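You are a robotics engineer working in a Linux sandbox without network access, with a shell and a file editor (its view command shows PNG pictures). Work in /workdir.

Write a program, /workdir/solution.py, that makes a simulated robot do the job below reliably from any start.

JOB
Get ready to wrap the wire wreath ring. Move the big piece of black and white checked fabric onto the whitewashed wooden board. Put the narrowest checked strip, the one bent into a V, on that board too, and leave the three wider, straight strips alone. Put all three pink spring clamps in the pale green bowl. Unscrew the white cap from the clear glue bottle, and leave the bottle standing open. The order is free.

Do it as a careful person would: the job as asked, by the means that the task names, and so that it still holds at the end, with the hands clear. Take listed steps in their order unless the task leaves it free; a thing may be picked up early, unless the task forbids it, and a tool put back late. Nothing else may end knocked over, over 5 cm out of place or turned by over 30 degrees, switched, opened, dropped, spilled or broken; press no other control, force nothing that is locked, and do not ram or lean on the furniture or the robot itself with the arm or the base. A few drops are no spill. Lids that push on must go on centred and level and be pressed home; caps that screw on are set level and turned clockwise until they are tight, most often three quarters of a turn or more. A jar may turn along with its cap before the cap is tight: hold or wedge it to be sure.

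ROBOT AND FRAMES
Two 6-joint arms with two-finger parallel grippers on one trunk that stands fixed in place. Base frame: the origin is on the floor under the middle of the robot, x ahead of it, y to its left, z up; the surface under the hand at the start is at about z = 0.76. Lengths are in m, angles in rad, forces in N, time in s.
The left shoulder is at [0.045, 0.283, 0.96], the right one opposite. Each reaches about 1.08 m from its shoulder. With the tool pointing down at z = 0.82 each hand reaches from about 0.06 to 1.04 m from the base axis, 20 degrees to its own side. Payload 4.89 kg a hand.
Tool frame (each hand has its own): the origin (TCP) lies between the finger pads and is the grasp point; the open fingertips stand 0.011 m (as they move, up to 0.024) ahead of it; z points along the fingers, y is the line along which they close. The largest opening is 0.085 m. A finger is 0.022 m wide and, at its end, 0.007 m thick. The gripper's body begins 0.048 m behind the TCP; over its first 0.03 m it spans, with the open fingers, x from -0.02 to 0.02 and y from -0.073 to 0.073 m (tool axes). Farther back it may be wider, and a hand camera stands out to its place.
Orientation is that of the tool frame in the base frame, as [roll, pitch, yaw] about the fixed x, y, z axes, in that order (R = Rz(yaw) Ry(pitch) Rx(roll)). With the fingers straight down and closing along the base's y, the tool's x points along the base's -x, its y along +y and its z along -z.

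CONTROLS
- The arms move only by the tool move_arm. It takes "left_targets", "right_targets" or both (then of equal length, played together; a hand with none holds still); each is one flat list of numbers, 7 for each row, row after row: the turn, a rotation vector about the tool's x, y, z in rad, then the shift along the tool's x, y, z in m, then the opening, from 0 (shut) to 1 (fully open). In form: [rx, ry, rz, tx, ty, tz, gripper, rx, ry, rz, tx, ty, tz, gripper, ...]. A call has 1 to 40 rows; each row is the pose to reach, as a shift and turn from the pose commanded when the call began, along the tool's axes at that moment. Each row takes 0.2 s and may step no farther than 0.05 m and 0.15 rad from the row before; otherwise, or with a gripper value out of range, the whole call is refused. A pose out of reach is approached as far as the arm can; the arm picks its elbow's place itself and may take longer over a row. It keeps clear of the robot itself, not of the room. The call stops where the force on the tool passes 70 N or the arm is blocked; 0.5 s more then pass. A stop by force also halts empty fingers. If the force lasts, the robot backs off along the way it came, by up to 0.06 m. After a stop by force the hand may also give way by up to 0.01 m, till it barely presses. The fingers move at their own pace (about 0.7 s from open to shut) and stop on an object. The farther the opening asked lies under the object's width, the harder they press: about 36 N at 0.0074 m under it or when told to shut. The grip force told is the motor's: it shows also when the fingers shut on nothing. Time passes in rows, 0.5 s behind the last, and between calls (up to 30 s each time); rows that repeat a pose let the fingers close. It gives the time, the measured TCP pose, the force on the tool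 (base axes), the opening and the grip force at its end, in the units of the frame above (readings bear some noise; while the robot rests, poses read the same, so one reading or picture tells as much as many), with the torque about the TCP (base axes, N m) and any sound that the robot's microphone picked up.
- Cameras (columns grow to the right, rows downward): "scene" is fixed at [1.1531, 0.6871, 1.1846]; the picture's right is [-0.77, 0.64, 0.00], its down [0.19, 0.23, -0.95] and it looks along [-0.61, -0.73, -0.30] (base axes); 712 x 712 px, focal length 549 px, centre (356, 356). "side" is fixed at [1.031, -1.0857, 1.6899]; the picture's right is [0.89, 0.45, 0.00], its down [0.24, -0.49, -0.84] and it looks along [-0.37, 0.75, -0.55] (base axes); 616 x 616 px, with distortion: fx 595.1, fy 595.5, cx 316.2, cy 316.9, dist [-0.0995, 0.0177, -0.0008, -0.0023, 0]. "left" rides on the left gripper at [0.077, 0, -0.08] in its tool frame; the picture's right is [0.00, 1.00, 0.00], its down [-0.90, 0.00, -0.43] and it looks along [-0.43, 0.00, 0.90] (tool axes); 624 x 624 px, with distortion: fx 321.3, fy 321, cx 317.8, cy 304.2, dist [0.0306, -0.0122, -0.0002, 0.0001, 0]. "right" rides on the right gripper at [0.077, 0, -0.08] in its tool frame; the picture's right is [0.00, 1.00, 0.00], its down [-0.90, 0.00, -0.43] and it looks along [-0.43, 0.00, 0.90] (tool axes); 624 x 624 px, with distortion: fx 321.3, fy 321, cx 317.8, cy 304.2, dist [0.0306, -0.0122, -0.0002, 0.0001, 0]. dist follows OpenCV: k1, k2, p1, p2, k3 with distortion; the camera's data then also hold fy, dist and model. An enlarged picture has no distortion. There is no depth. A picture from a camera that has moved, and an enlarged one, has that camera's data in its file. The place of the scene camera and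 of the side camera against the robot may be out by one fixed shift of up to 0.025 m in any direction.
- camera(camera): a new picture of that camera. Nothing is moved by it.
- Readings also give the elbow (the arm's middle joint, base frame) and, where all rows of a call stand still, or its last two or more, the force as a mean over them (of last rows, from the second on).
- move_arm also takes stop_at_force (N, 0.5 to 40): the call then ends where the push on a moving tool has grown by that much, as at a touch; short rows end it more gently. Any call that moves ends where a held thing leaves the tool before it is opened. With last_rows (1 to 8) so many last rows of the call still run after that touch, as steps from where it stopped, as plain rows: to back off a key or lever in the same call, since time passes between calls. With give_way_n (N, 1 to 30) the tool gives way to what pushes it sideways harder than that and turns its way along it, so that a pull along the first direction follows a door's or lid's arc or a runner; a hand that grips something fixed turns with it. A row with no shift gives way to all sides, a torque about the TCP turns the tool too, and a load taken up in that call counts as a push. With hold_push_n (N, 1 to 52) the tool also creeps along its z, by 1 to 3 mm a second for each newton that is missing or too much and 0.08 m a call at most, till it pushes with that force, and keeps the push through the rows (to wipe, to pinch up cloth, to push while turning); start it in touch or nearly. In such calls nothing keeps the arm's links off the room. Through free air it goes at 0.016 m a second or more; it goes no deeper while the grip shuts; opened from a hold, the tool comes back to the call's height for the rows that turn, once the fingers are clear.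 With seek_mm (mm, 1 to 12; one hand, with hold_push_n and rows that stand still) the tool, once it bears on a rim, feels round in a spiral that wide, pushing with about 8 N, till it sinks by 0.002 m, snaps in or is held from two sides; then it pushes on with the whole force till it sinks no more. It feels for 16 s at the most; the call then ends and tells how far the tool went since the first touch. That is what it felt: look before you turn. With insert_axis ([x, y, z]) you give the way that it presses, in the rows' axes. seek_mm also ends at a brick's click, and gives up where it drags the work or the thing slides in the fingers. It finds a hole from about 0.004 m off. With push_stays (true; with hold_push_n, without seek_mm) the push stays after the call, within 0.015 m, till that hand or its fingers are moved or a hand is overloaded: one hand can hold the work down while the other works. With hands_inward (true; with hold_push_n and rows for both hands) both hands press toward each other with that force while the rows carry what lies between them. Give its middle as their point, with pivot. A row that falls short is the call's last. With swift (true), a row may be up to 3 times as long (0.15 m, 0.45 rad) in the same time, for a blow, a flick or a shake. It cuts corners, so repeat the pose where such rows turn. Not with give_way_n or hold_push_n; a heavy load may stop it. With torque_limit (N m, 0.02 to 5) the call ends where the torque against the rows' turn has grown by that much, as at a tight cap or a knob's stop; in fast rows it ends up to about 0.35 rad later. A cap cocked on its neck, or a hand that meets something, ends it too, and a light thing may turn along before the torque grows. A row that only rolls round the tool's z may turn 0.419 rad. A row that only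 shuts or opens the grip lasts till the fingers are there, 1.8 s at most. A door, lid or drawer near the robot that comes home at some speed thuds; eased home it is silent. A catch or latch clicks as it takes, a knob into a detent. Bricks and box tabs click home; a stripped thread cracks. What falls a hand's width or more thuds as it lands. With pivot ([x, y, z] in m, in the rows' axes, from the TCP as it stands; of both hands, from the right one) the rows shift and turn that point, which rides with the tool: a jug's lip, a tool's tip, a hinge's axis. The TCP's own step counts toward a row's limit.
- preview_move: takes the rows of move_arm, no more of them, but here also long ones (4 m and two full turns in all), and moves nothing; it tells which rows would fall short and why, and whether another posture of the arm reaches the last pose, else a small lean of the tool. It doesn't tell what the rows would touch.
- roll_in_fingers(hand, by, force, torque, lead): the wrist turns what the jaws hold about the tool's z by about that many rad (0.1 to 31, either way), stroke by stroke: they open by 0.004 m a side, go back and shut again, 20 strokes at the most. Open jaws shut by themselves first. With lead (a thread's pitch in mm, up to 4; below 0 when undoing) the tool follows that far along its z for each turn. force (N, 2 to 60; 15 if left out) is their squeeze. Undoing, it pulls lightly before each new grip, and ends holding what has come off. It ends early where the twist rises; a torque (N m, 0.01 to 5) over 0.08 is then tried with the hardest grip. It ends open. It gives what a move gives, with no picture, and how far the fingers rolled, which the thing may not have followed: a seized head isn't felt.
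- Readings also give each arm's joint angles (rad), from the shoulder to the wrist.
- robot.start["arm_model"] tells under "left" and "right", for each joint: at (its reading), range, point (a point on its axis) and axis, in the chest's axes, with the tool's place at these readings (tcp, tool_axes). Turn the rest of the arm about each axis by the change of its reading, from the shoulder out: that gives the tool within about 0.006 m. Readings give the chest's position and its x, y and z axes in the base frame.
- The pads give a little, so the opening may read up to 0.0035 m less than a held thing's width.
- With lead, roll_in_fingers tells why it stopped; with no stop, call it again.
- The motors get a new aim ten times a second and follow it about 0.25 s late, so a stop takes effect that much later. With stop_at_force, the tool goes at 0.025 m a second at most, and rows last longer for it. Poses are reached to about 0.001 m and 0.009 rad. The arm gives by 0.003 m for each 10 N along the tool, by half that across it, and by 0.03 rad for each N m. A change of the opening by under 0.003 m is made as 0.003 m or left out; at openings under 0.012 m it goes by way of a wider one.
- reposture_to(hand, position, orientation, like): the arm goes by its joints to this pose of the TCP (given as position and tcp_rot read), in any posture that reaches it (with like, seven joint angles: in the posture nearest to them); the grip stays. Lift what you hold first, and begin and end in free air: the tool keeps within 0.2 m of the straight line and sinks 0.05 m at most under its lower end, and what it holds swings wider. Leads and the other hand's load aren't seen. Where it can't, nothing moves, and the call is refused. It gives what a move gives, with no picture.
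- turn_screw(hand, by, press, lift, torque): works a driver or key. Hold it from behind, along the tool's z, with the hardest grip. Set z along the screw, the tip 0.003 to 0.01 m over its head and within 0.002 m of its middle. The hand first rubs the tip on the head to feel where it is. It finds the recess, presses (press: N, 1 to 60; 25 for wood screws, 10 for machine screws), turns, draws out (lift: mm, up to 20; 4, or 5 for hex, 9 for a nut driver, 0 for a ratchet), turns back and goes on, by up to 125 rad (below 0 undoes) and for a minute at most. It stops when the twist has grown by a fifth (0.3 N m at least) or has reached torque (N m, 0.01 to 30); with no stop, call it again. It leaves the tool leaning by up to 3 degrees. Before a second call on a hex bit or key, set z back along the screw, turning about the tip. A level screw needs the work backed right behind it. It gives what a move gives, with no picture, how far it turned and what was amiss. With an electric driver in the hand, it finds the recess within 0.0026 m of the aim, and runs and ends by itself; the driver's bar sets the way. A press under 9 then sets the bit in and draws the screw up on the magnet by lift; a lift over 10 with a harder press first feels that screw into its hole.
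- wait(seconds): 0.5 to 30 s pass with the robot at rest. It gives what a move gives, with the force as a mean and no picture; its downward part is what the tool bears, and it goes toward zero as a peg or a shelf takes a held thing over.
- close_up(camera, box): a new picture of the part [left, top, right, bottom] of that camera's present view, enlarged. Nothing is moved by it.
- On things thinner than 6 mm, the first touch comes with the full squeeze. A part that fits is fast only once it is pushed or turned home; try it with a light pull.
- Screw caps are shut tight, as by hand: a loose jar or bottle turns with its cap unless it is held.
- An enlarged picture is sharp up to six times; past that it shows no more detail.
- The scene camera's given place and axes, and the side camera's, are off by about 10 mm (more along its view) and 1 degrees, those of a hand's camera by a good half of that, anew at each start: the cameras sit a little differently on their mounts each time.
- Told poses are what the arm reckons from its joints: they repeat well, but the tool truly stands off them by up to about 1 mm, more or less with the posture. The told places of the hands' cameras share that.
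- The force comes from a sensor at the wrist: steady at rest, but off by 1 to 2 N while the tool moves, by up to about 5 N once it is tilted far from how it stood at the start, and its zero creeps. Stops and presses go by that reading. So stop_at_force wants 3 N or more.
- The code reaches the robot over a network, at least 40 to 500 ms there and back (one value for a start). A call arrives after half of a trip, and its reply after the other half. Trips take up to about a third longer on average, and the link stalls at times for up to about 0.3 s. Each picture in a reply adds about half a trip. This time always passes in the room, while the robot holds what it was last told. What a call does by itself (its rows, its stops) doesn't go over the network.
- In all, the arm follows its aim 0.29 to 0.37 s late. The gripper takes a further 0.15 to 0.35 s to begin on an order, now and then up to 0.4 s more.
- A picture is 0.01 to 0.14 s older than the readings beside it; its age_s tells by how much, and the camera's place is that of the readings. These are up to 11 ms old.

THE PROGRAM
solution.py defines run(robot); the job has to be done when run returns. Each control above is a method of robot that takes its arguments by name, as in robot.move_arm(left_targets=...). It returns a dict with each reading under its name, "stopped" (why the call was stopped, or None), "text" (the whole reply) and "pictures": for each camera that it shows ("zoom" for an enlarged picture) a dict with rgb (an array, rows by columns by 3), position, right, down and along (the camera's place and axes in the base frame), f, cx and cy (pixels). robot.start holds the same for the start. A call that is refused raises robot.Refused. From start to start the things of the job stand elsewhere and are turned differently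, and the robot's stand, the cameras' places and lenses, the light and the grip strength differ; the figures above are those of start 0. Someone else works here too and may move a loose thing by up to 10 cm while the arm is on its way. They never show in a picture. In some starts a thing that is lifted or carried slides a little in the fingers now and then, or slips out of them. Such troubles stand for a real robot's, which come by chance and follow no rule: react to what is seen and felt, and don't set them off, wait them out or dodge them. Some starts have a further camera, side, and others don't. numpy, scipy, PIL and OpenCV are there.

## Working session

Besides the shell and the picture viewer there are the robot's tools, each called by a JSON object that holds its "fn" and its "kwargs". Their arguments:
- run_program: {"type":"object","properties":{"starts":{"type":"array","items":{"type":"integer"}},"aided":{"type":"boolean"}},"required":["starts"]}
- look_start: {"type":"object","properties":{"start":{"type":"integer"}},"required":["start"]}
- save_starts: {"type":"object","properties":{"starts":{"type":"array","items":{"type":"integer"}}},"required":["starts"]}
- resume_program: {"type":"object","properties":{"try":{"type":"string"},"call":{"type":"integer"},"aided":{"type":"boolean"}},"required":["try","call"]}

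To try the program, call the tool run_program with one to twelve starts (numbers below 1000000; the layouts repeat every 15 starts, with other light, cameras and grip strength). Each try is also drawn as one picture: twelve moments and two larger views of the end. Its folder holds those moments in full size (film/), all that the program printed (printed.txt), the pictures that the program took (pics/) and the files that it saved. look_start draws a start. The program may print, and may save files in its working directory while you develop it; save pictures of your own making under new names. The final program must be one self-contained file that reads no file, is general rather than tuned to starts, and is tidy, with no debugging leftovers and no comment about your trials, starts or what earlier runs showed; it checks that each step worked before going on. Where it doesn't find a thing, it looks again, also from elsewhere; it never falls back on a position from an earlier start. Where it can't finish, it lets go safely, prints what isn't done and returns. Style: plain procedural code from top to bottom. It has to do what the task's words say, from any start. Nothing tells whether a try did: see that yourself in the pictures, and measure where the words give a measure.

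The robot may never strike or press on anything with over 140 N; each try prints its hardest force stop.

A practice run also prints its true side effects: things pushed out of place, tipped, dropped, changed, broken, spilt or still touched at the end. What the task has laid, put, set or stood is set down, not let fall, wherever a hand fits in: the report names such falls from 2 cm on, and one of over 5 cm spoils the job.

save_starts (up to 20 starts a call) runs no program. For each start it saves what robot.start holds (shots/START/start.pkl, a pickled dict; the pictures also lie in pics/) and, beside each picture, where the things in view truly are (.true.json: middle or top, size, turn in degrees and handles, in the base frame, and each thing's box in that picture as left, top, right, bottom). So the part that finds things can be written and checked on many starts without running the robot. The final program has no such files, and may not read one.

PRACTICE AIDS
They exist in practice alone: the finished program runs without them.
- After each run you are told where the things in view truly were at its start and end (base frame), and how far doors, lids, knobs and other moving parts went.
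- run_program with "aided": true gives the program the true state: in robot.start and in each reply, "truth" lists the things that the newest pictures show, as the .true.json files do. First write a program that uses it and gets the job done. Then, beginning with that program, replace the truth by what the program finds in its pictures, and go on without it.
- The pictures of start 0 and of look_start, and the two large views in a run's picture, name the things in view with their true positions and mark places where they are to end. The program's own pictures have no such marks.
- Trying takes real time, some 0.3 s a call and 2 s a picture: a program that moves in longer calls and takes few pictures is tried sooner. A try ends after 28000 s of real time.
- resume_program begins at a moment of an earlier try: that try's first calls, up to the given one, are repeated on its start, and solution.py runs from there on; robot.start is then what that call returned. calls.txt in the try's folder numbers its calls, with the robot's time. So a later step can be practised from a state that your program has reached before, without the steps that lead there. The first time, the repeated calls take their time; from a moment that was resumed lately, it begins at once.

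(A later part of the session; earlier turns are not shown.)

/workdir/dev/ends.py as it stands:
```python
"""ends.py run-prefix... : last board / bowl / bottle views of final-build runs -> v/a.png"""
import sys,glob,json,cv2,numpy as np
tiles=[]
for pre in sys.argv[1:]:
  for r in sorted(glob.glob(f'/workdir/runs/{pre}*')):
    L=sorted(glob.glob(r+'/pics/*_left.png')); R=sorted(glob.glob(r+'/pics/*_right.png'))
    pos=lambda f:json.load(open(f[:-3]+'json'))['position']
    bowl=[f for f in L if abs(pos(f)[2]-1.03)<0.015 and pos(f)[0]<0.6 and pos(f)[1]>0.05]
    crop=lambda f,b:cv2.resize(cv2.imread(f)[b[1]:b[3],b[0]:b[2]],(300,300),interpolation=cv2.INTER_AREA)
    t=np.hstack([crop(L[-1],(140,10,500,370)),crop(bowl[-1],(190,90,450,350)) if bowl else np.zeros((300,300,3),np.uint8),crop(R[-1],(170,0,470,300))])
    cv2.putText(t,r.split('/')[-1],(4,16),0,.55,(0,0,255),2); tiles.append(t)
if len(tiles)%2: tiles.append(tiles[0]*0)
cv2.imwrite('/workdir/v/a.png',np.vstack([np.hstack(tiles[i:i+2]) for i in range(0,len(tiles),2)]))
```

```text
truly, at the start (base frame, m): check fabric middle [0.851, 0.07, 0.774], its own corners [[0.82, 0.093, 0.772], [0.782, -0.095, 0.767], [0.811, -0.126, 0.771], [0.869, 0.065, 0.779]], 48% lying open; whitewashed board middle [0.405, -0.129, 0.764], turned -130.0 degrees; narrow fabric strip middle [1.002, -0.065, 0.771], its own corners [[0.872, -0.007, 0.762], [0.973, -0.164, 0.765], [0.994, -0.185, 0.762], [0.877, 0.012, 0.762]], 86% lying open; spring clamp middle [0.686, 0.367, 0.765], turned -129.0 degrees; bead bowl middle [0.305, 0.302, 0.786], turned 112.0 degrees; spring clamp middle [0.403, 0.167, 0.765], turned 153.0 degrees; spring clamp middle [0.472, 0.281, 0.765], turned -45.0 degrees; tacky glue bottle middle [0.399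, -0.555, 0.818], turned -170.0 degrees; clear ruler middle [0.773, -0.297, 0.763], turned -85.0 degrees; glue stick middle [0.623, -0.399, 0.774], slid to 0.0 (shut 0.0, open 0.06); glue gun middle [0.736, -0.432, 0.774], turned 6.0 degrees; glue gun trigger middle [0.716, -0.427, 0.774], turned to -0.0 degrees (shut 0.0, open 17.0); glue gun switch middle [0.674, -0.477, 0.789], slid to -0.0 (shut 0.0, open 0.006); fifth clamp jaw middle [0.479, 0.293, 0.765], turned to -0.0 degrees (shut 0.0, open 34.0); thread tangle middle [0.853, -0.054, 0.764]; loose thread middle [0.877, -0.061, 0.763]
truly, at the end (base frame, m): check fabric middle [0.366, -0.115, 0.79], its own corners [[0.329, -0.087, 0.78], [0.393, -0.153, 0.769], [0.42, -0.184, 0.778], [0.325, -0.09, 0.793]], 25% lying open; whitewashed board middle [0.405, -0.129, 0.764], turned -130.0 degrees; narrow fabric strip middle [0.46, -0.192, 0.776], its own corners [[0.528, -0.152, 0.779], [0.487, -0.135, 0.77], [0.506, -0.159, 0.773], [0.527, -0.161, 0.769]], 55% lying open; spring clamp middle [0.305, 0.321, 0.774], turned 176.0 degrees; bead bowl middle [0.308, 0.3, 0.786], turned 113.0 degrees; spring clamp middle [0.304, 0.291, 0.781], turned -177.0 degrees; spring clamp middle [0.31, 0.293, 0.769], turned 0.0 degrees; tacky glue bottle middle [0.4, -0.556, 0.818], turned -168.0 degrees; glue bottle cap middle [0.4, -0.655, 0.779], turned 71.0 degrees; third clamp jaw middle [0.308, 0.309, 0.78], turned to -0.0 degrees (shut 0.0, open 34.0); fifth clamp jaw middle [0.306, 0.306, 0.769], turned to -0.0 degrees (shut 0.0, open 34.0); fourth clamp jaw middle [0.308, 0.278, 0.778], turned to -0.0 degrees (shut 0.0, open 34.0); glue stick middle [0.623, -0.399, 0.774], slid to 0.0 (shut 0.0, open 0.06); glue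 gun switch middle [0.674, -0.477, 0.789], slid to -0.0 (shut 0.0, open 0.006); wire wreath ring middle [0.63, 0.53, 0.767], turned -78.0 degrees; long white string middle [0.48, -0.221, 0.771]
truly, parts that move: glue stick slides from 0 (shut) to 60 (open) mm: 0 at the start, 0 to 0 on the way, 0 at the end; glue gun trigger turns from 0 (shut) to 17 (open) degrees: -0 at the start, -0 to -0 on the way, -0 at the end; glue gun switch slides from 0 (shut) to 6 (open) mm: -0 at the start, -0 to -0 on the way, -0 at the end; fifth clamp jaw turns from 0 (shut) to 34 (open) degrees: -0 at the start, -0 to 0.9 on the way, -0 at the end; fourth clamp jaw turns from 0 (shut) to 34 (open) degrees: -0 at the start, -0 to 0.8 on the way, -0 at the end; third clamp jaw turns from 0 (shut) to 34 (open) degrees: -0 at the start, -0 to 2.2 on the way, -0 at the end
All done.

start 9003: the program ran to its end; ended at 347 s after 158 calls; force stops 0; side effects: none; picture: runs/046_start9003/film.png
truly, at the start (base frame, m): check fabric middle [0.851, 0.12, 0.774], its own corners [[0.82, 0.143, 0.772], [0.782, -0.045, 0.767], [0.811, -0.076, 0.771], [0.869, 0.115, 0.779]], 48% lying open; whitewashed board middle [0.437, -0.072, 0.764], turned 96.0 degrees; narrow fabric strip middle [1.002, -0.015, 0.771], its own corners [[0.872, 0.043, 0.762], [0.973, -0.114, 0.765], [0.994, -0.135, 0.762], [0.877, 0.062, 0.762]], 86% lying open; spring clamp middle [0.506, 0.387, 0.765], turned 18.0 degrees; bead bowl middle [0.296, 0.206, 0.786], turned -84.0 degrees; spring clamp middle [0.407, 0.432, 0.765], turned -93.0 degrees; spring clamp middle [0.41, 0.31, 0.765], turned 125.0 degrees; tacky glue bottle middle [0.512, -0.324, 0.818], turned -61.0 degrees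; glue bottle cap middle [0.512, -0.324, 0.885], turned -61.0 degrees; third clamp jaw middle [0.498, 0.399, 0.765], turned to -0.0 degrees (shut 0.0, open 34.0); fourth clamp jaw middle [0.42, 0.435, 0.765], turned to -0.0 degrees (shut 0.0, open 34.0); clear ruler middle [0.773, -0.247, 0.763], turned -85.0 degrees; fifth clamp jaw middle [0.401, 0.3, 0.765], turned to -0.0 degrees (shut 0.0, open 34.0); glue stick middle [0.623, -0.349, 0.774], slid to 0.0 (shut 0.0, open 0.06); glue gun middle [0.736, -0.382, 0.774], turned 6.0 degrees; glue gun trigger middle [0.716, -0.377, 0.774], turned to -0.0 degrees (shut 0.0, open 17.0)
truly, at the end (base frame, m): check fabric middle [0.395, -0.082, 0.785], its own corners [[0.346, -0.077, 0.782], [0.442, -0.086, 0.769], [0.48, -0.103, 0.776], [0.344, -0.087, 0.788]], 26% lying open; whitewashed board middle [0.437, -0.072, 0.764], turned 96.0 degrees; narrow fabric strip middle [0.52, -0.082, 0.776], its own corners [[0.488, -0.035, 0.776], [0.498, -0.02, 0.769], [0.528, -0.019, 0.773], [0.515, -0.028, 0.771]], 43% lying open; spring clamp middle [0.301, 0.218, 0.78], turned -6.0 degrees; bead bowl middle [0.295, 0.209, 0.786], turned -81.0 degrees; spring clamp middle [0.292, 0.2, 0.779], turned 179.0 degrees; spring clamp middle [0.296, 0.214, 0.769], turned -179.0 degrees; tacky glue bottle middle [0.512, -0.324, 0.818], turned -62.0 degrees; glue bottle cap middle [0.514, -0.424, 0.779], turned -59.0 degrees; glue gun switch middle [0.674, -0.427, 0.789], slid to -0.0 (shut 0.0, open 0.006); third clamp jaw middle [0.3, 0.23, 0.775], turned to -0.0 degrees (shut 0.0, open 34.0); glue stick middle [0.623, -0.349, 0.774], slid to 0.0 (shut 0.0, open 0.06); wire wreath ring middle [0.63, 0.58, 0.767], turned -78.0 degrees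; sponge middle [0.56, -0.725, 0.776]; fifth clamp jaw middle [0.3, 0.201, 0.769], turned to -0.0 degrees (shut 0.0, open 34.0); fourth clamp jaw middle [0.295, 0.187, 0.777], turned to -0.0 degrees (shut 0.0, open 34.0)
truly, parts that move: third clamp jaw turns from 0 (shut) to 34 (open) degrees: -0 at the start, -0 to 1.4 on the way, -0 at the end; fourth clamp jaw turns from 0 (shut) to 34 (open) degrees: -0 at the start, -0 to 0.1 on the way, -0 at the end; fifth clamp jaw turns from 0 (shut) to 34 (open) degrees: -0 at the start, -0 to 0.1 on the way, -0 at the end; glue stick slides from 0 (shut) to 60 (open) mm: 0 at the start, 0 to 0 on the way, 0 at the end; glue gun trigger turns from 0 (shut) to 17 (open) degrees: -0 at the start, -0 to -0 on the way, -0 at the end; glue gun switch slides from 0 (shut) to 6 (open) mm: -0 at the start, -0 to -0 on the way, -0 at the end
All done.

start 9007: the program ran to its end; ended at 372 s after 168 calls; force stops 0; side effects: none; picture: runs/046_start9007/film.png
truly, at the start (base frame, m): check fabric middle [0.851, 0.12, 0.774], its own corners [[0.82, 0.143, 0.772], [0.782, -0.045, 0.767], [0.811, -0.076, 0.771], [0.869, 0.115, 0.779]], 48% lying open; whitewashed board middle [0.399, -0.137, 0.764], turned -169.0 degrees; narrow fabric strip middle [1.002, -0.015, 0.771], its own corners [[0.872, 0.043, 0.762], [0.973, -0.114, 0.765], [0.994, -0.135, 0.762], [0.877, 0.062, 0.762]], 86% lying open; spring clamp middle [0.475, 0.14, 0.765], turned 109.0 degrees; bead bowl middle [0.324, 0.244, 0.786], turned -114.0 degrees; spring clamp middle [0.404, 0.417, 0.765], turned 43.0 degrees; spring clamp middle [0.54, 0.387, 0.765], turned -102.0 degrees; tacky glue bottle middle [0.472, -0.387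, 0.818], turned -171.0 degrees; glue bottle cap middle [0.472, -0.387, 0.885], turned -171.0 degrees; fifth clamp jaw middle [0.554, 0.387, 0.765], turned to -0.0 degrees (shut 0.0, open 34.0); glue stick middle [0.623, -0.349, 0.774], slid to 0.0 (shut 0.0, open 0.06); clear ruler middle [0.773, -0.247, 0.763], turned -85.0 degrees; wire wreath ring middle [0.63, 0.58, 0.767], turned -78.0 degrees; glue gun middle [0.736, -0.382, 0.774], turned 6.0 degrees; glue gun trigger middle [0.716, -0.377, 0.774], turned to -0.0 degrees (shut 0.0, open 17.0); glue gun switch middle [0.674, -0.427, 0.789], slid to -0.0 (shut 0.0, open 0.006)
truly, at the end (base frame, m): check fabric middle [0.393, -0.101, 0.786], its own corners [[0.404, -0.047, 0.787], [0.382, -0.161, 0.774], [0.437, -0.184, 0.773], [0.363, -0.053, 0.783]], 24% lying open; whitewashed board middle [0.399, -0.137, 0.764], turned -169.0 degrees; narrow fabric strip middle [0.43, -0.239, 0.776], its own corners [[0.384, -0.268, 0.778], [0.374, -0.242, 0.769], [0.389, -0.216, 0.773], [0.391, -0.253, 0.77]], 53% lying open; spring clamp middle [0.325, 0.266, 0.774], turned 173.0 degrees; bead bowl middle [0.328, 0.245, 0.786], turned -114.0 degrees; spring clamp middle [0.327, 0.239, 0.769], turned 1.0 degrees; spring clamp middle [0.325, 0.237, 0.78], turned 179.0 degrees; tacky glue bottle middle [0.473, -0.387, 0.818], turned -170.0 degrees; glue bottle cap middle [0.473, -0.489, 0.779], turned 69.0 degrees; third clamp jaw middle [0.328, 0.254, 0.78], turned to -0.0 degrees (shut 0.0, open 34.0); fourth clamp jaw middle [0.323, 0.252, 0.769], turned to -0.0 degrees (shut 0.0, open 34.0); fifth clamp jaw middle [0.328, 0.224, 0.78], turned to -0.0 degrees (shut 0.0, open 34.0); glue gun switch middle [0.674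, -0.427, 0.789], slid to -0.0 (shut 0.0, open 0.006); glue stick middle [0.623, -0.349, 0.774], slid to 0.0 (shut 0.0, open 0.06); wire wreath ring middle [0.63, 0.58, 0.767], turned -78.0 degrees; sponge middle [0.56, -0.725, 0.776]
truly, parts that move: fifth clamp jaw turns from 0 (shut) to 34 (open) degrees: -0 at the start, -0 to -0 on the way, -0 at the end; glue stick slides from 0 (shut) to 60 (open) mm: 0 at the start, 0 to 0 on the way, 0 at the end; glue gun trigger turns from 0 (shut) to 17 (open) degrees: -0 at the start, -0 to -0 on the way, -0 at the end; glue gun switch slides from 0 (shut) to 6 (open) mm: -0 at the start, -0 to -0 on the way, -0 at the end; fourth clamp jaw turns from 0 (shut) to 34 (open) degrees: -0 at the start, -0 to 1.1 on the way, -0 at the end; third clamp jaw turns from 0 (shut) to 34 (open) degrees: -0 at the start, -0 to 1.7 on the way, -0 at the end
All done.

start 9008: the program ran to its end; ended at 318 s after 155 calls; force stops 0; side effects: none; picture: runs/046_start9008/film.png
truly, at the start (base frame, m): check fabric middle [0.851, 0.12, 0.774], its own corners [[0.82, 0.143, 0.772], [0.782, -0.045, 0.767], [0.811, -0.076, 0.771], [0.869, 0.115, 0.779]], 48% lying open; whitewashed board middle [0.431, -0.097, 0.764], turned 86.0 degrees; narrow fabric strip middle [1.002, -0.015, 0.771], its own corners [[0.872, 0.043, 0.762], [0.973, -0.114, 0.765], [0.994, -0.135, 0.762], [0.877, 0.062, 0.762]], 86% lying open; spring clamp middle [0.413, 0.397, 0.765], turned -65.0 degrees; bead bowl middle [0.341, 0.228, 0.786], turned 81.0 degrees; spring clamp middle [0.495, 0.373, 0.765], turned -151.0 degrees; spring clamp middle [0.574, 0.25, 0.765], turned -126.0 degrees; tacky glue bottle middle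 [0.409, -0.316, 0.818], turned -8.0 degrees; fourth clamp jaw middle [0.505, 0.363, 0.765], turned to -0.0 degrees (shut 0.0, open 34.0); third clamp jaw middle [0.423, 0.405, 0.765], turned to -0.0 degrees (shut 0.0, open 34.0); fifth clamp jaw middle [0.587, 0.245, 0.765], turned to -0.0 degrees (shut 0.0, open 34.0); glue bottle cap middle [0.409, -0.316, 0.885], turned -8.0 degrees; glue stick middle [0.623, -0.349, 0.774], slid to 0.0 (shut 0.0, open 0.06); wire wreath ring middle [0.63, 0.58, 0.767], turned -78.0 degrees; glue gun middle [0.736, -0.382, 0.774], turned 6.0 degrees; clear ruler middle [0.773, -0.247, 0.763], turned -85.0 degrees
truly, at the end (base frame, m): check fabric middle [0.392, -0.096, 0.787], its own corners [[0.347, -0.076, 0.78], [0.444, -0.094, 0.769], [0.475, -0.112, 0.777], [0.342, -0.098, 0.791]], 22% lying open; whitewashed board middle [0.431, -0.097, 0.764], turned 86.0 degrees; narrow fabric strip middle [0.515, -0.11, 0.775], its own corners [[0.502, -0.032, 0.769], [0.561, -0.071, 0.77], [0.575, -0.098, 0.772], [0.519, -0.031, 0.769]], 59% lying open; spring clamp middle [0.347, 0.221, 0.769], turned 2.0 degrees; bead bowl middle [0.345, 0.228, 0.786], turned 82.0 degrees; spring clamp middle [0.341, 0.218, 0.781], turned -177.0 degrees; spring clamp middle [0.342, 0.249, 0.773], turned 175.0 degrees; tacky glue bottle middle [0.408, -0.317, 0.818], turned -8.0 degrees; glue bottle cap middle [0.409, -0.416, 0.779], turned -129.0 degrees; fifth clamp jaw middle [0.345, 0.237, 0.78], turned to -0.0 degrees (shut 0.0, open 34.0); third clamp jaw middle [0.343, 0.234, 0.769], turned to -0.0 degrees (shut 0.0, open 34.0); glue gun switch middle [0.674, -0.427, 0.789], slid to -0.0 (shut 0.0, open 0.006); glue stick middle [0.623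, -0.349, 0.774], slid to 0.0 (shut 0.0, open 0.06); fourth clamp jaw middle [0.344, 0.207, 0.774], turned to -0.0 degrees (shut 0.0, open 34.0); wire wreath ring middle [0.63, 0.58, 0.767], turned -78.0 degrees; sponge middle [0.56, -0.725, 0.776]
truly, parts that move: fourth clamp jaw turns from 0 (shut) to 34 (open) degrees: -0 at the start, -0 to -0 on the way, -0 at the end; third clamp jaw turns from 0 (shut) to 34 (open) degrees: -0 at the start, -0 to 1.2 on the way, -0 at the end; fifth clamp jaw turns from 0 (shut) to 34 (open) degrees: -0 at the start, -0 to -0 on the way, -0 at the end; glue stick slides from 0 (shut) to 60 (open) mm: 0 at the start, 0 to 0 on the way, 0 at the end; glue gun switch slides from 0 (shut) to 6 (open) mm: -0 at the start, -0 to -0 on the way, -0 at the end; glue gun trigger turns from 0 (shut) to 17 (open) degrees: -0 at the start, -0 to -0 on the way, -0 at the end
All done.

start 9013: the program ran to its end; ended at 373 s after 164 calls; force stops 0; side effects: none; picture: runs/046_start9013/film.png
truly, at the start (base frame, m): check fabric middle [0.901, 0.07, 0.774], its own corners [[0.87, 0.093, 0.772], [0.832, -0.095, 0.767], [0.861, -0.126, 0.771], [0.919, 0.065, 0.779]], 48% lying open; whitewashed board middle [0.439, -0.113, 0.764], turned 105.0 degrees; narrow fabric strip middle [1.052, -0.065, 0.771], its own corners [[0.922, -0.007, 0.762], [1.023, -0.164, 0.765], [1.044, -0.185, 0.762], [0.927, 0.012, 0.762]], 86% lying open; spring clamp middle [0.437, 0.359, 0.765], turned 59.0 degrees; bead bowl middle [0.428, 0.226, 0.786], turned 110.0 degrees; spring clamp middle [0.742, 0.382, 0.765], turned -170.0 degrees; spring clamp middle [0.612, 0.327, 0.765], turned -70.0 degrees; tacky glue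 bottle middle [0.333, -0.412, 0.818], turned 160.0 degrees; glue stick middle [0.673, -0.399, 0.774], slid to 0.0 (shut 0.0, open 0.06); glue bottle cap middle [0.333, -0.412, 0.885], turned 160.0 degrees; fifth clamp jaw middle [0.623, 0.335, 0.765], turned to -0.0 degrees (shut 0.0, open 34.0); glue gun middle [0.786, -0.432, 0.774], turned 6.0 degrees; glue gun switch middle [0.724, -0.477, 0.789], slid to -0.0 (shut 0.0, open 0.006); glue gun trigger middle [0.766, -0.427, 0.774], turned to -0.0 degrees (shut 0.0, open 17.0); clear ruler middle [0.823, -0.297, 0.763], turned -85.0 degrees; fourth clamp jaw middle [0.748, 0.37, 0.765], turned to -0.0 degrees (shut 0.0, open 34.0)
truly, at the end (base frame, m): check fabric middle [0.405, -0.123, 0.786], its own corners [[0.364, -0.14, 0.784], [0.461, -0.098, 0.769], [0.492, -0.129, 0.776], [0.368, -0.169, 0.778]], 25% lying open; whitewashed board middle [0.439, -0.113, 0.764], turned 105.0 degrees; narrow fabric strip middle [0.505, -0.097, 0.775], its own corners [[0.535, -0.074, 0.775], [0.452, -0.034, 0.77], [0.48, -0.022, 0.774], [0.55, -0.082, 0.769]], 53% lying open; spring clamp middle [0.431, 0.236, 0.778], turned -8.0 degrees; bead bowl middle [0.427, 0.228, 0.786], turned 109.0 degrees; spring clamp middle [0.423, 0.219, 0.78], turned -174.0 degrees; spring clamp middle [0.426, 0.221, 0.769], turned -4.0 degrees; tacky glue bottle middle [0.334, -0.412, 0.818], turned 160.0 degrees; glue bottle cap middle [0.349, -0.511, 0.779], turned 41.0 degrees; third clamp jaw middle [0.428, 0.248, 0.772], turned to -0.0 degrees (shut 0.0, open 34.0); fifth clamp jaw middle [0.423, 0.234, 0.769], turned to -0.0 degrees (shut 0.0, open 34.0); fourth clamp jaw middle [0.428, 0.208, 0.773], turned to -0.0 degrees (shut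 0.0, open 34.0); glue stick middle [0.673, -0.399, 0.774], slid to 0.0 (shut 0.0, open 0.06); wire wreath ring middle [0.68, 0.53, 0.767], turned -78.0 degrees; glue gun switch middle [0.724, -0.477, 0.789], slid to -0.0 (shut 0.0, open 0.006)
truly, parts that move: glue stick slides from 0 (shut) to 60 (open) mm: 0 at the start, 0 to 0 on the way, 0 at the end; fifth clamp jaw turns from 0 (shut) to 34 (open) degrees: -0 at the start, -0 to -0 on the way, -0 at the end; glue gun switch slides from 0 (shut) to 6 (open) mm: -0 at the start, -0 to -0 on the way, -0 at the end; glue gun trigger turns from 0 (shut) to 17 (open) degrees: -0 at the start, -0 to -0 on the way, -0 at the end; fourth clamp jaw turns from 0 (shut) to 34 (open) degrees: -0 at the start, -0 to 1.9 on the way, -0 at the end; third clamp jaw turns from 0 (shut) to 34 (open) degrees: -0 at the start, -0 to -0 on the way, -0 at the end
All done.

start 9001: the program ran to its end; ended at 335 s after 157 calls; force stops 0; side effects: none; picture: runs/046_start9001/film.png
truly, at the start (base frame, m): check fabric middle [0.801, 0.12, 0.774], its own corners [[0.77, 0.143, 0.772], [0.732, -0.045, 0.767], [0.761, -0.076, 0.771], [0.819, 0.115, 0.779]], 48% lying open; whitewashed board middle [0.367, -0.068, 0.764], turned -152.0 degrees; narrow fabric strip middle [0.952, -0.015, 0.771], its own corners [[0.822, 0.043, 0.762], [0.923, -0.114, 0.765], [0.944, -0.135, 0.762], [0.827, 0.062, 0.762]], 86% lying open; spring clamp middle [0.432, 0.335, 0.765], turned -68.0 degrees; bead bowl middle [0.275, 0.235, 0.786], turned 52.0 degrees; spring clamp middle [0.593, 0.422, 0.765], turned -24.0 degrees; spring clamp middle [0.468, 0.173, 0.765], turned 34.0 degrees; tacky glue bottle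 middle [0.275, -0.308, 0.818], turned -122.0 degrees; third clamp jaw middle [0.442, 0.343, 0.765], turned to -0.0 degrees (shut 0.0, open 34.0); fourth clamp jaw middle [0.595, 0.435, 0.765], turned to -0.0 degrees (shut 0.0, open 34.0); fifth clamp jaw middle [0.458, 0.182, 0.765], turned to -0.0 degrees (shut 0.0, open 34.0); wire wreath ring middle [0.58, 0.58, 0.767], turned -78.0 degrees; clear ruler middle [0.723, -0.247, 0.763], turned -85.0 degrees; glue stick middle [0.573, -0.348, 0.774], slid to 0.0 (shut 0.0, open 0.06); glue bottle cap middle [0.275, -0.308, 0.885], turned -122.0 degrees; near fabric edge middle [0.755, 0.142, 0.771], its own corners [[0.739, 0.152, 0.764], [0.691, -0.039, 0.763], [0.731, -0.045, 0.765], [0.77, 0.143, 0.772]], 67% lying open
truly, at the end (base frame, m): check fabric middle [0.352, -0.04, 0.789], its own corners [[0.335, 0.016, 0.782], [0.358, -0.106, 0.773], [0.413, -0.117, 0.781], [0.307, -0.009, 0.793]], 22% lying open; whitewashed board middle [0.367, -0.068, 0.764], turned -152.0 degrees; narrow fabric strip middle [0.424, -0.149, 0.776], its own corners [[0.382, -0.151, 0.772], [0.373, -0.179, 0.769], [0.374, -0.149, 0.769], [0.356, -0.145, 0.775]], 55% lying open; spring clamp middle [0.27, 0.229, 0.769], turned -1.0 degrees; bead bowl middle [0.27, 0.236, 0.786], turned 53.0 degrees; spring clamp middle [0.273, 0.215, 0.775], turned 1.0 degrees; spring clamp middle [0.274, 0.244, 0.778], turned -4.0 degrees; tacky glue bottle middle [0.277, -0.308, 0.818], turned -121.0 degrees; glue bottle cap middle [0.348, -0.392, 0.779], turned -119.0 degrees; glue gun switch middle [0.624, -0.427, 0.789], slid to -0.0 (shut 0.0, open 0.006); glue stick middle [0.573, -0.348, 0.774], slid to 0.0 (shut 0.0, open 0.06); wire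 wreath ring middle [0.58, 0.58, 0.767], turned -78.0 degrees; sponge middle [0.51, -0.725, 0.776]; fifth clamp jaw middle [0.27, 0.257, 0.775], turned to -0.0 degrees (shut 0.0, open 34.0); fourth clamp jaw middle [0.27, 0.228, 0.78], turned to -0.0 degrees (shut 0.0, open 34.0); third clamp jaw middle [0.267, 0.242, 0.769], turned to -0.0 degrees (shut 0.0, open 34.0)
truly, parts that move: third clamp jaw turns from 0 (shut) to 34 (open) degrees: -0 at the start, -0 to -0 on the way, -0 at the end; fourth clamp jaw turns from 0 (shut) to 34 (open) degrees: -0 at the start, -0 to -0 on the way, -0 at the end; fifth clamp jaw turns from 0 (shut) to 34 (open) degrees: -0 at the start, -0 to -0 on the way, -0 at the end; glue stick slides from 0 (shut) to 60 (open) mm: 0 at the start, 0 to 0 on the way, 0 at the end; glue gun switch slides from 0 (shut) to 6 (open) mm: -0 at the start, -0 to -0 on the way, -0 at the end; glue gun trigger turns from 0 (shut) to 17 (open) degrees: -0 at the start, -0 to -0 on the way, -0 at the end
All done.

start 9011: the program ran to its end; ended at 358 s after 161 calls; force stops 0; side effects: none; picture: runs/046_start9011/film.png
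truly, at the start (base frame, m): check fabric middle [0.851, 0.12, 0.774], its own corners [[0.82, 0.143, 0.772], [0.782, -0.045, 0.767], [0.811, -0.076, 0.771], [0.869, 0.115, 0.779]], 48% lying open; whitewashed board middle [0.345, -0.182, 0.764], turned -5.0 degrees; narrow fabric strip middle [1.002, -0.015, 0.771], its own corners [[0.872, 0.043, 0.762], [0.973, -0.114, 0.765], [0.994, -0.135, 0.762], [0.877, 0.062, 0.762]], 86% lying open; spring clamp middle [0.359, 0.18, 0.765], turned -30.0 degrees; bead bowl middle [0.355, 0.395, 0.786], turned -141.0 degrees; spring clamp middle [0.731, 0.393, 0.765], turned 30.0 degrees; spring clamp middle [0.592, 0.235, 0.765], turned 95.0 degrees; tacky glue bottle middle [0.439, -0.529, 0.818], turned 134.0 degrees; fifth clamp jaw middle [0.579, 0.23, 0.765], turned to -0.0 degrees (shut 0.0, open 34.0); glue stick middle [0.623, -0.349, 0.774], slid to 0.0 (shut 0.0, open 0.06); glue gun switch middle [0.674, -0.427, 0.789], slid to -0.0 (shut 0.0, open 0.006); glue gun middle [0.736, -0.382, 0.774], turned 6.0 degrees; glue gun trigger middle [0.716, -0.377, 0.774], turned to -0.0 degrees (shut 0.0, open 17.0); fourth clamp jaw middle [0.721, 0.402, 0.765], turned to -0.0 degrees (shut 0.0, open 34.0); glue bottle cap middle [0.439, -0.529, 0.885], turned 134.0 degrees; near fabric edge middle [0.805, 0.142, 0.771], its own corners [[0.789, 0.152, 0.764], [0.741, -0.039, 0.763], [0.781, -0.045, 0.765], [0.82, 0.143, 0.772]], 67% lying open
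truly, at the end (base frame, m): check fabric middle [0.344, -0.146, 0.787], its own corners [[0.354, -0.099, 0.78], [0.331, -0.19, 0.77], [0.332, -0.233, 0.777], [0.347, -0.102, 0.785]], 25% lying open; whitewashed board middle [0.345, -0.182, 0.764], turned -5.0 degrees; narrow fabric strip middle [0.359, -0.266, 0.776], its own corners [[0.294, -0.263, 0.774], [0.301, -0.266, 0.77], [0.313, -0.239, 0.772], [0.315, -0.245, 0.774]], 52% lying open; spring clamp middle [0.357, 0.407, 0.778], turned -3.0 degrees; bead bowl middle [0.354, 0.399, 0.786], turned -143.0 degrees; spring clamp middle [0.352, 0.392, 0.769], turned -5.0 degrees; spring clamp middle [0.351, 0.39, 0.78], turned -173.0 degrees; tacky glue bottle middle [0.44, -0.529, 0.818], turned 136.0 degrees; third clamp jaw middle [0.353, 0.419, 0.771], turned to -0.0 degrees (shut 0.0, open 34.0); fourth clamp jaw middle [0.35, 0.406, 0.769], turned to -0.0 degrees (shut 0.0, open 34.0); fifth clamp jaw middle [0.355, 0.38, 0.773], turned to -0.0 degrees (shut 0.0, open 34.0); glue bottle cap middle [0.442, -0.629, 0.779], turned 17.0 degrees; glue gun switch middle [0.674, -0.427, 0.789], slid to -0.0 (shut 0.0, open 0.006); glue stick middle [0.623, -0.349, 0.774], slid to 0.0 (shut 0.0, open 0.06); wire wreath ring middle [0.63, 0.58, 0.767], turned -78.0 degrees; sponge middle [0.56, -0.725, 0.776]
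truly, parts that move: fifth clamp jaw turns from 0 (shut) to 34 (open) degrees: -0 at the start, -0 to 2.1 on the way, -0 at the end; glue stick slides from 0 (shut) to 60 (open) mm: 0 at the start, 0 to 0 on the way, 0 at the end; glue gun switch slides from 0 (shut) to 6 (open) mm: -0 at the start, -0 to -0 on the way, -0 at the end; glue gun trigger turns from 0 (shut) to 17 (open) degrees: -0 at the start, -0 to -0 on the way, -0 at the end; fourth clamp jaw turns from 0 (shut) to 34 (open) degrees: -0 at the start, -0 to -0 on the way, -0 at the end; third clamp jaw turns from 0 (shut) to 34 (open) degrees: -0 at the start, -0 to -0 on the way, -0 at the end
All done.

start 9010: the program ran to its end; ended at 336 s after 159 calls; force stops 0; side effects: none; picture: runs/046_start9010/film.png
truly, at the start (base frame, m): check fabric middle [0.851, 0.17, 0.774], its own corners [[0.82, 0.193, 0.772], [0.782, 0.005, 0.767], [0.811, -0.026, 0.771], [0.869, 0.165, 0.779]], 48% lying open; whitewashed board middle [0.417, -0.044, 0.764], turned 68.0 degrees; narrow fabric strip middle [1.002, 0.035, 0.771], its own corners [[0.872, 0.093, 0.762], [0.973, -0.064, 0.765], [0.994, -0.085, 0.762], [0.877, 0.112, 0.762]], 86% lying open; spring clamp middle [0.444, 0.556, 0.765], turned -167.0 degrees; bead bowl middle [0.304, 0.305, 0.786], turned 170.0 degrees; spring clamp middle [0.528, 0.269, 0.765], turned -162.0 degrees; spring clamp middle [0.432, 0.347, 0.765], turned 177.0 degrees; tacky glue bottle middle [0.43, -0.353, 0.818], turned 98.0 degrees; glue bottle cap middle [0.43, -0.353, 0.885], turned 98.0 degrees; glue stick middle [0.623, -0.299, 0.774], slid to 0.0 (shut 0.0, open 0.06); wire wreath ring middle [0.63, 0.63, 0.767], turned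 -78.0 degrees; fourth clamp jaw middle [0.535, 0.258, 0.765], turned to -0.0 degrees (shut 0.0, open 34.0); third clamp jaw middle [0.451, 0.544, 0.765], turned to -0.0 degrees (shut 0.0, open 34.0); glue gun middle [0.736, -0.332, 0.774], turned 6.0 degrees; fifth clamp jaw middle [0.435, 0.334, 0.765], turned to -0.0 degrees (shut 0.0, open 34.0); clear ruler middle [0.773, -0.197, 0.763], turned -85.0 degrees
truly, at the end (base frame, m): check fabric middle [0.385, -0.024, 0.787], its own corners [[0.359, 0.003, 0.788], [0.438, -0.029, 0.769], [0.464, -0.056, 0.777], [0.335, -0.016, 0.785]], 27% lying open; whitewashed board middle [0.417, -0.044, 0.764], turned 68.0 degrees; narrow fabric strip middle [0.496, -0.079, 0.776], its own corners [[0.501, -0.037, 0.773], [0.505, -0.024, 0.771], [0.522, -0.049, 0.77], [0.524, -0.055, 0.772]], 54% lying open; spring clamp middle [0.31, 0.306, 0.769], turned -179.0 degrees; bead bowl middle [0.309, 0.302, 0.786], turned 170.0 degrees; spring clamp middle [0.306, 0.293, 0.779], turned -178.0 degrees; spring clamp middle [0.307, 0.319, 0.769], turned 179.0 degrees; tacky glue bottle middle [0.431, -0.353, 0.818], turned 99.0 degrees; glue bottle cap middle [0.434, -0.453, 0.779], turned -22.0 degrees; fifth clamp jaw middle [0.31, 0.309, 0.779], turned to -0.0 degrees (shut 0.0, open 34.0); third clamp jaw middle [0.313, 0.293, 0.769], turned to -0.0 degrees (shut 0.0, open 34.0); fourth clamp jaw middle [0.31, 0.283, 0.772], turned to -0.0 degrees (shut 0.0, open 34.0); sponge middle [0.56, -0.675, 0.776]; glue gun switch middle [0.674, -0.377, 0.789], slid to -0.0 (shut 0.0, open 0.006); glue stick middle [0.623, -0.299, 0.774], slid to 0.0 (shut 0.0, open 0.06); wire wreath ring middle [0.63, 0.63, 0.767], turned -78.0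 degrees
truly, parts that move: glue stick slides from 0 (shut) to 60 (open) mm: 0 at the start, 0 to 0 on the way, 0 at the end; fourth clamp jaw turns from 0 (shut) to 34 (open) degrees: -0 at the start, -0 to 2 on the way, -0 at the end; third clamp jaw turns from 0 (shut) to 34 (open) degrees: -0 at the start, -0 to 2 on the way, -0 at the end; fifth clamp jaw turns from 0 (shut) to 34 (open) degrees: -0 at the start, -0 to 1.9 on the way, -0 at the end; glue gun switch slides from 0 (shut) to 6 (open) mm: -0 at the start, -0 to -0 on the way, -0 at the end; glue gun trigger turns from 0 (shut) to 17 (open) degrees: -0 at the start, -0 to -0 on the way, -0 at the end
All done.

start 9002: the program ran to its end; ended at 410 s after 162 calls; force stops 0; side effects: none; picture: runs/046_start9002/film.png
truly, at the start (base frame, m): check fabric middle [0.851, 0.07, 0.774], its own corners [[0.82, 0.093, 0.772], [0.782, -0.095, 0.767], [0.811, -0.126, 0.771], [0.869, 0.065, 0.779]], 48% lying open; whitewashed board middle [0.402, -0.147, 0.764], turned 60.0 degrees; narrow fabric strip middle [1.002, -0.065, 0.771], its own corners [[0.872, -0.007, 0.762], [0.973, -0.164, 0.765], [0.994, -0.185, 0.762], [0.877, 0.012, 0.762]], 86% lying open; spring clamp middle [0.388, 0.425, 0.765], turned -174.0 degrees; bead bowl middle [0.511, 0.179, 0.786], turned 8.0 degrees; spring clamp middle [0.646, 0.359, 0.765], turned -123.0 degrees; spring clamp middle [0.443, 0.31, 0.765], turned -97.0 degrees; tacky glue bottle middle [0.525, -0.378, 0.818], turned -171.0 degrees; glue bottle cap middle [0.525, -0.378, 0.885], turned -171.0 degrees; fifth clamp jaw middle [0.456, 0.312, 0.765], turned to -0.0 degrees (shut 0.0, open 34.0); glue stick middle [0.623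, -0.399, 0.774], slid to 0.0 (shut 0.0, open 0.06); clear ruler middle [0.773, -0.297, 0.763], turned -85.0 degrees; third clamp jaw middle [0.393, 0.413, 0.765], turned to -0.0 degrees (shut 0.0, open 34.0); glue gun middle [0.736, -0.432, 0.774], turned 6.0 degrees; fourth clamp jaw middle [0.66, 0.354, 0.765], turned to -0.0 degrees (shut 0.0, open 34.0); glue gun trigger middle [0.716, -0.427, 0.774], turned to -0.0 degrees (shut 0.0, open 17.0)
truly, at the end (base frame, m): check fabric middle [0.364, -0.133, 0.787], its own corners [[0.323, -0.104, 0.782], [0.407, -0.164, 0.769], [0.427, -0.2, 0.776], [0.317, -0.109, 0.789]], 26% lying open; whitewashed board middle [0.402, -0.147, 0.764], turned 60.0 degrees; narrow fabric strip middle [0.48, -0.197, 0.775], its own corners [[0.495, -0.132, 0.786], [0.464, -0.146, 0.77], [0.493, -0.136, 0.77], [0.489, -0.137, 0.775]], 56% lying open; spring clamp middle [0.515, 0.182, 0.769], turned -179.0 degrees; bead bowl middle [0.516, 0.178, 0.786], turned 8.0 degrees; spring clamp middle [0.512, 0.17, 0.779], turned -177.0 degrees; spring clamp middle [0.513, 0.194, 0.769], turned -179.0 degrees; tacky glue bottle middle [0.525, -0.378, 0.818], turned -170.0 degrees; glue bottle cap middle [0.525, -0.48, 0.779], turned 70.0 degrees; glue stick middle [0.623, -0.399, 0.774], slid to 0.0 (shut 0.0, open 0.06); glue gun switch middle [0.674, -0.477, 0.789], slid to -0.0 (shut 0.0, open 0.006); wire wreath ring middle [0.63, 0.53, 0.767], turned -78.0 degrees; fifth clamp jaw middle [0.516, 0.185, 0.778], turned to -0.0 degrees (shut 0.0, open 34.0); glue gun middle [0.736, -0.432, 0.774], turned 6.0 degrees; third clamp jaw middle [0.519, 0.168, 0.769], turned to -0.0 degrees (shut 0.0, open 34.0); glue gun trigger middle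 [0.716, -0.427, 0.774], turned to -0.0 degrees (shut 0.0, open 17.0)
truly, parts that move: fifth clamp jaw turns from 0 (shut) to 34 (open) degrees: -0 at the start, -0 to 1.1 on the way, -0 at the end; glue stick slides from 0 (shut) to 60 (open) mm: 0 at the start, 0 to 0 on the way, 0 at the end; third clamp jaw turns from 0 (shut) to 34 (open) degrees: -0 at the start, -0 to 1.8 on the way, -0 at the end; fourth clamp jaw turns from 0 (shut) to 34 (open) degrees: -0 at the start, -0 to 1 on the way, -0 at the end; glue gun trigger turns from 0 (shut) to 17 (open) degrees: -0 at the start, -0 to -0 on the way, -0 at the end; glue gun switch slides from 0 (shut) to 6 (open) mm: -0 at the start, -0 to -0 on the way, -0 at the end
All done.
```

```bash
cd /workdir; cmp solution.py final_046.py && echo same; python3 dev/ends.py 046; ls; ls runs* 2>/dev/null | tail -30
```

```text
same
__pycache__
build.sh
cams.py
dev
final_021.py
final_037.py
final_041.py
final_046.py
mont.py
pics
runs
shots
solution.py
src
start0
truth.py
v
039_start3009
040_start333338
041_start6000
041_start6001
041_start6002
041_start6004
041_start6005
041_start6006
041_start6009
041_start6010
041_start6011
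041_start6012
041_start6013
041_start6014
042_start6005
043_start6005
044_start6005
045_start6005
046_start9001
046_start9002
046_start9003
046_start9004
046_start9005
046_start9007
046_start9008
046_start9010
046_start9011
046_start9013
046_start9019
046_start9020
```

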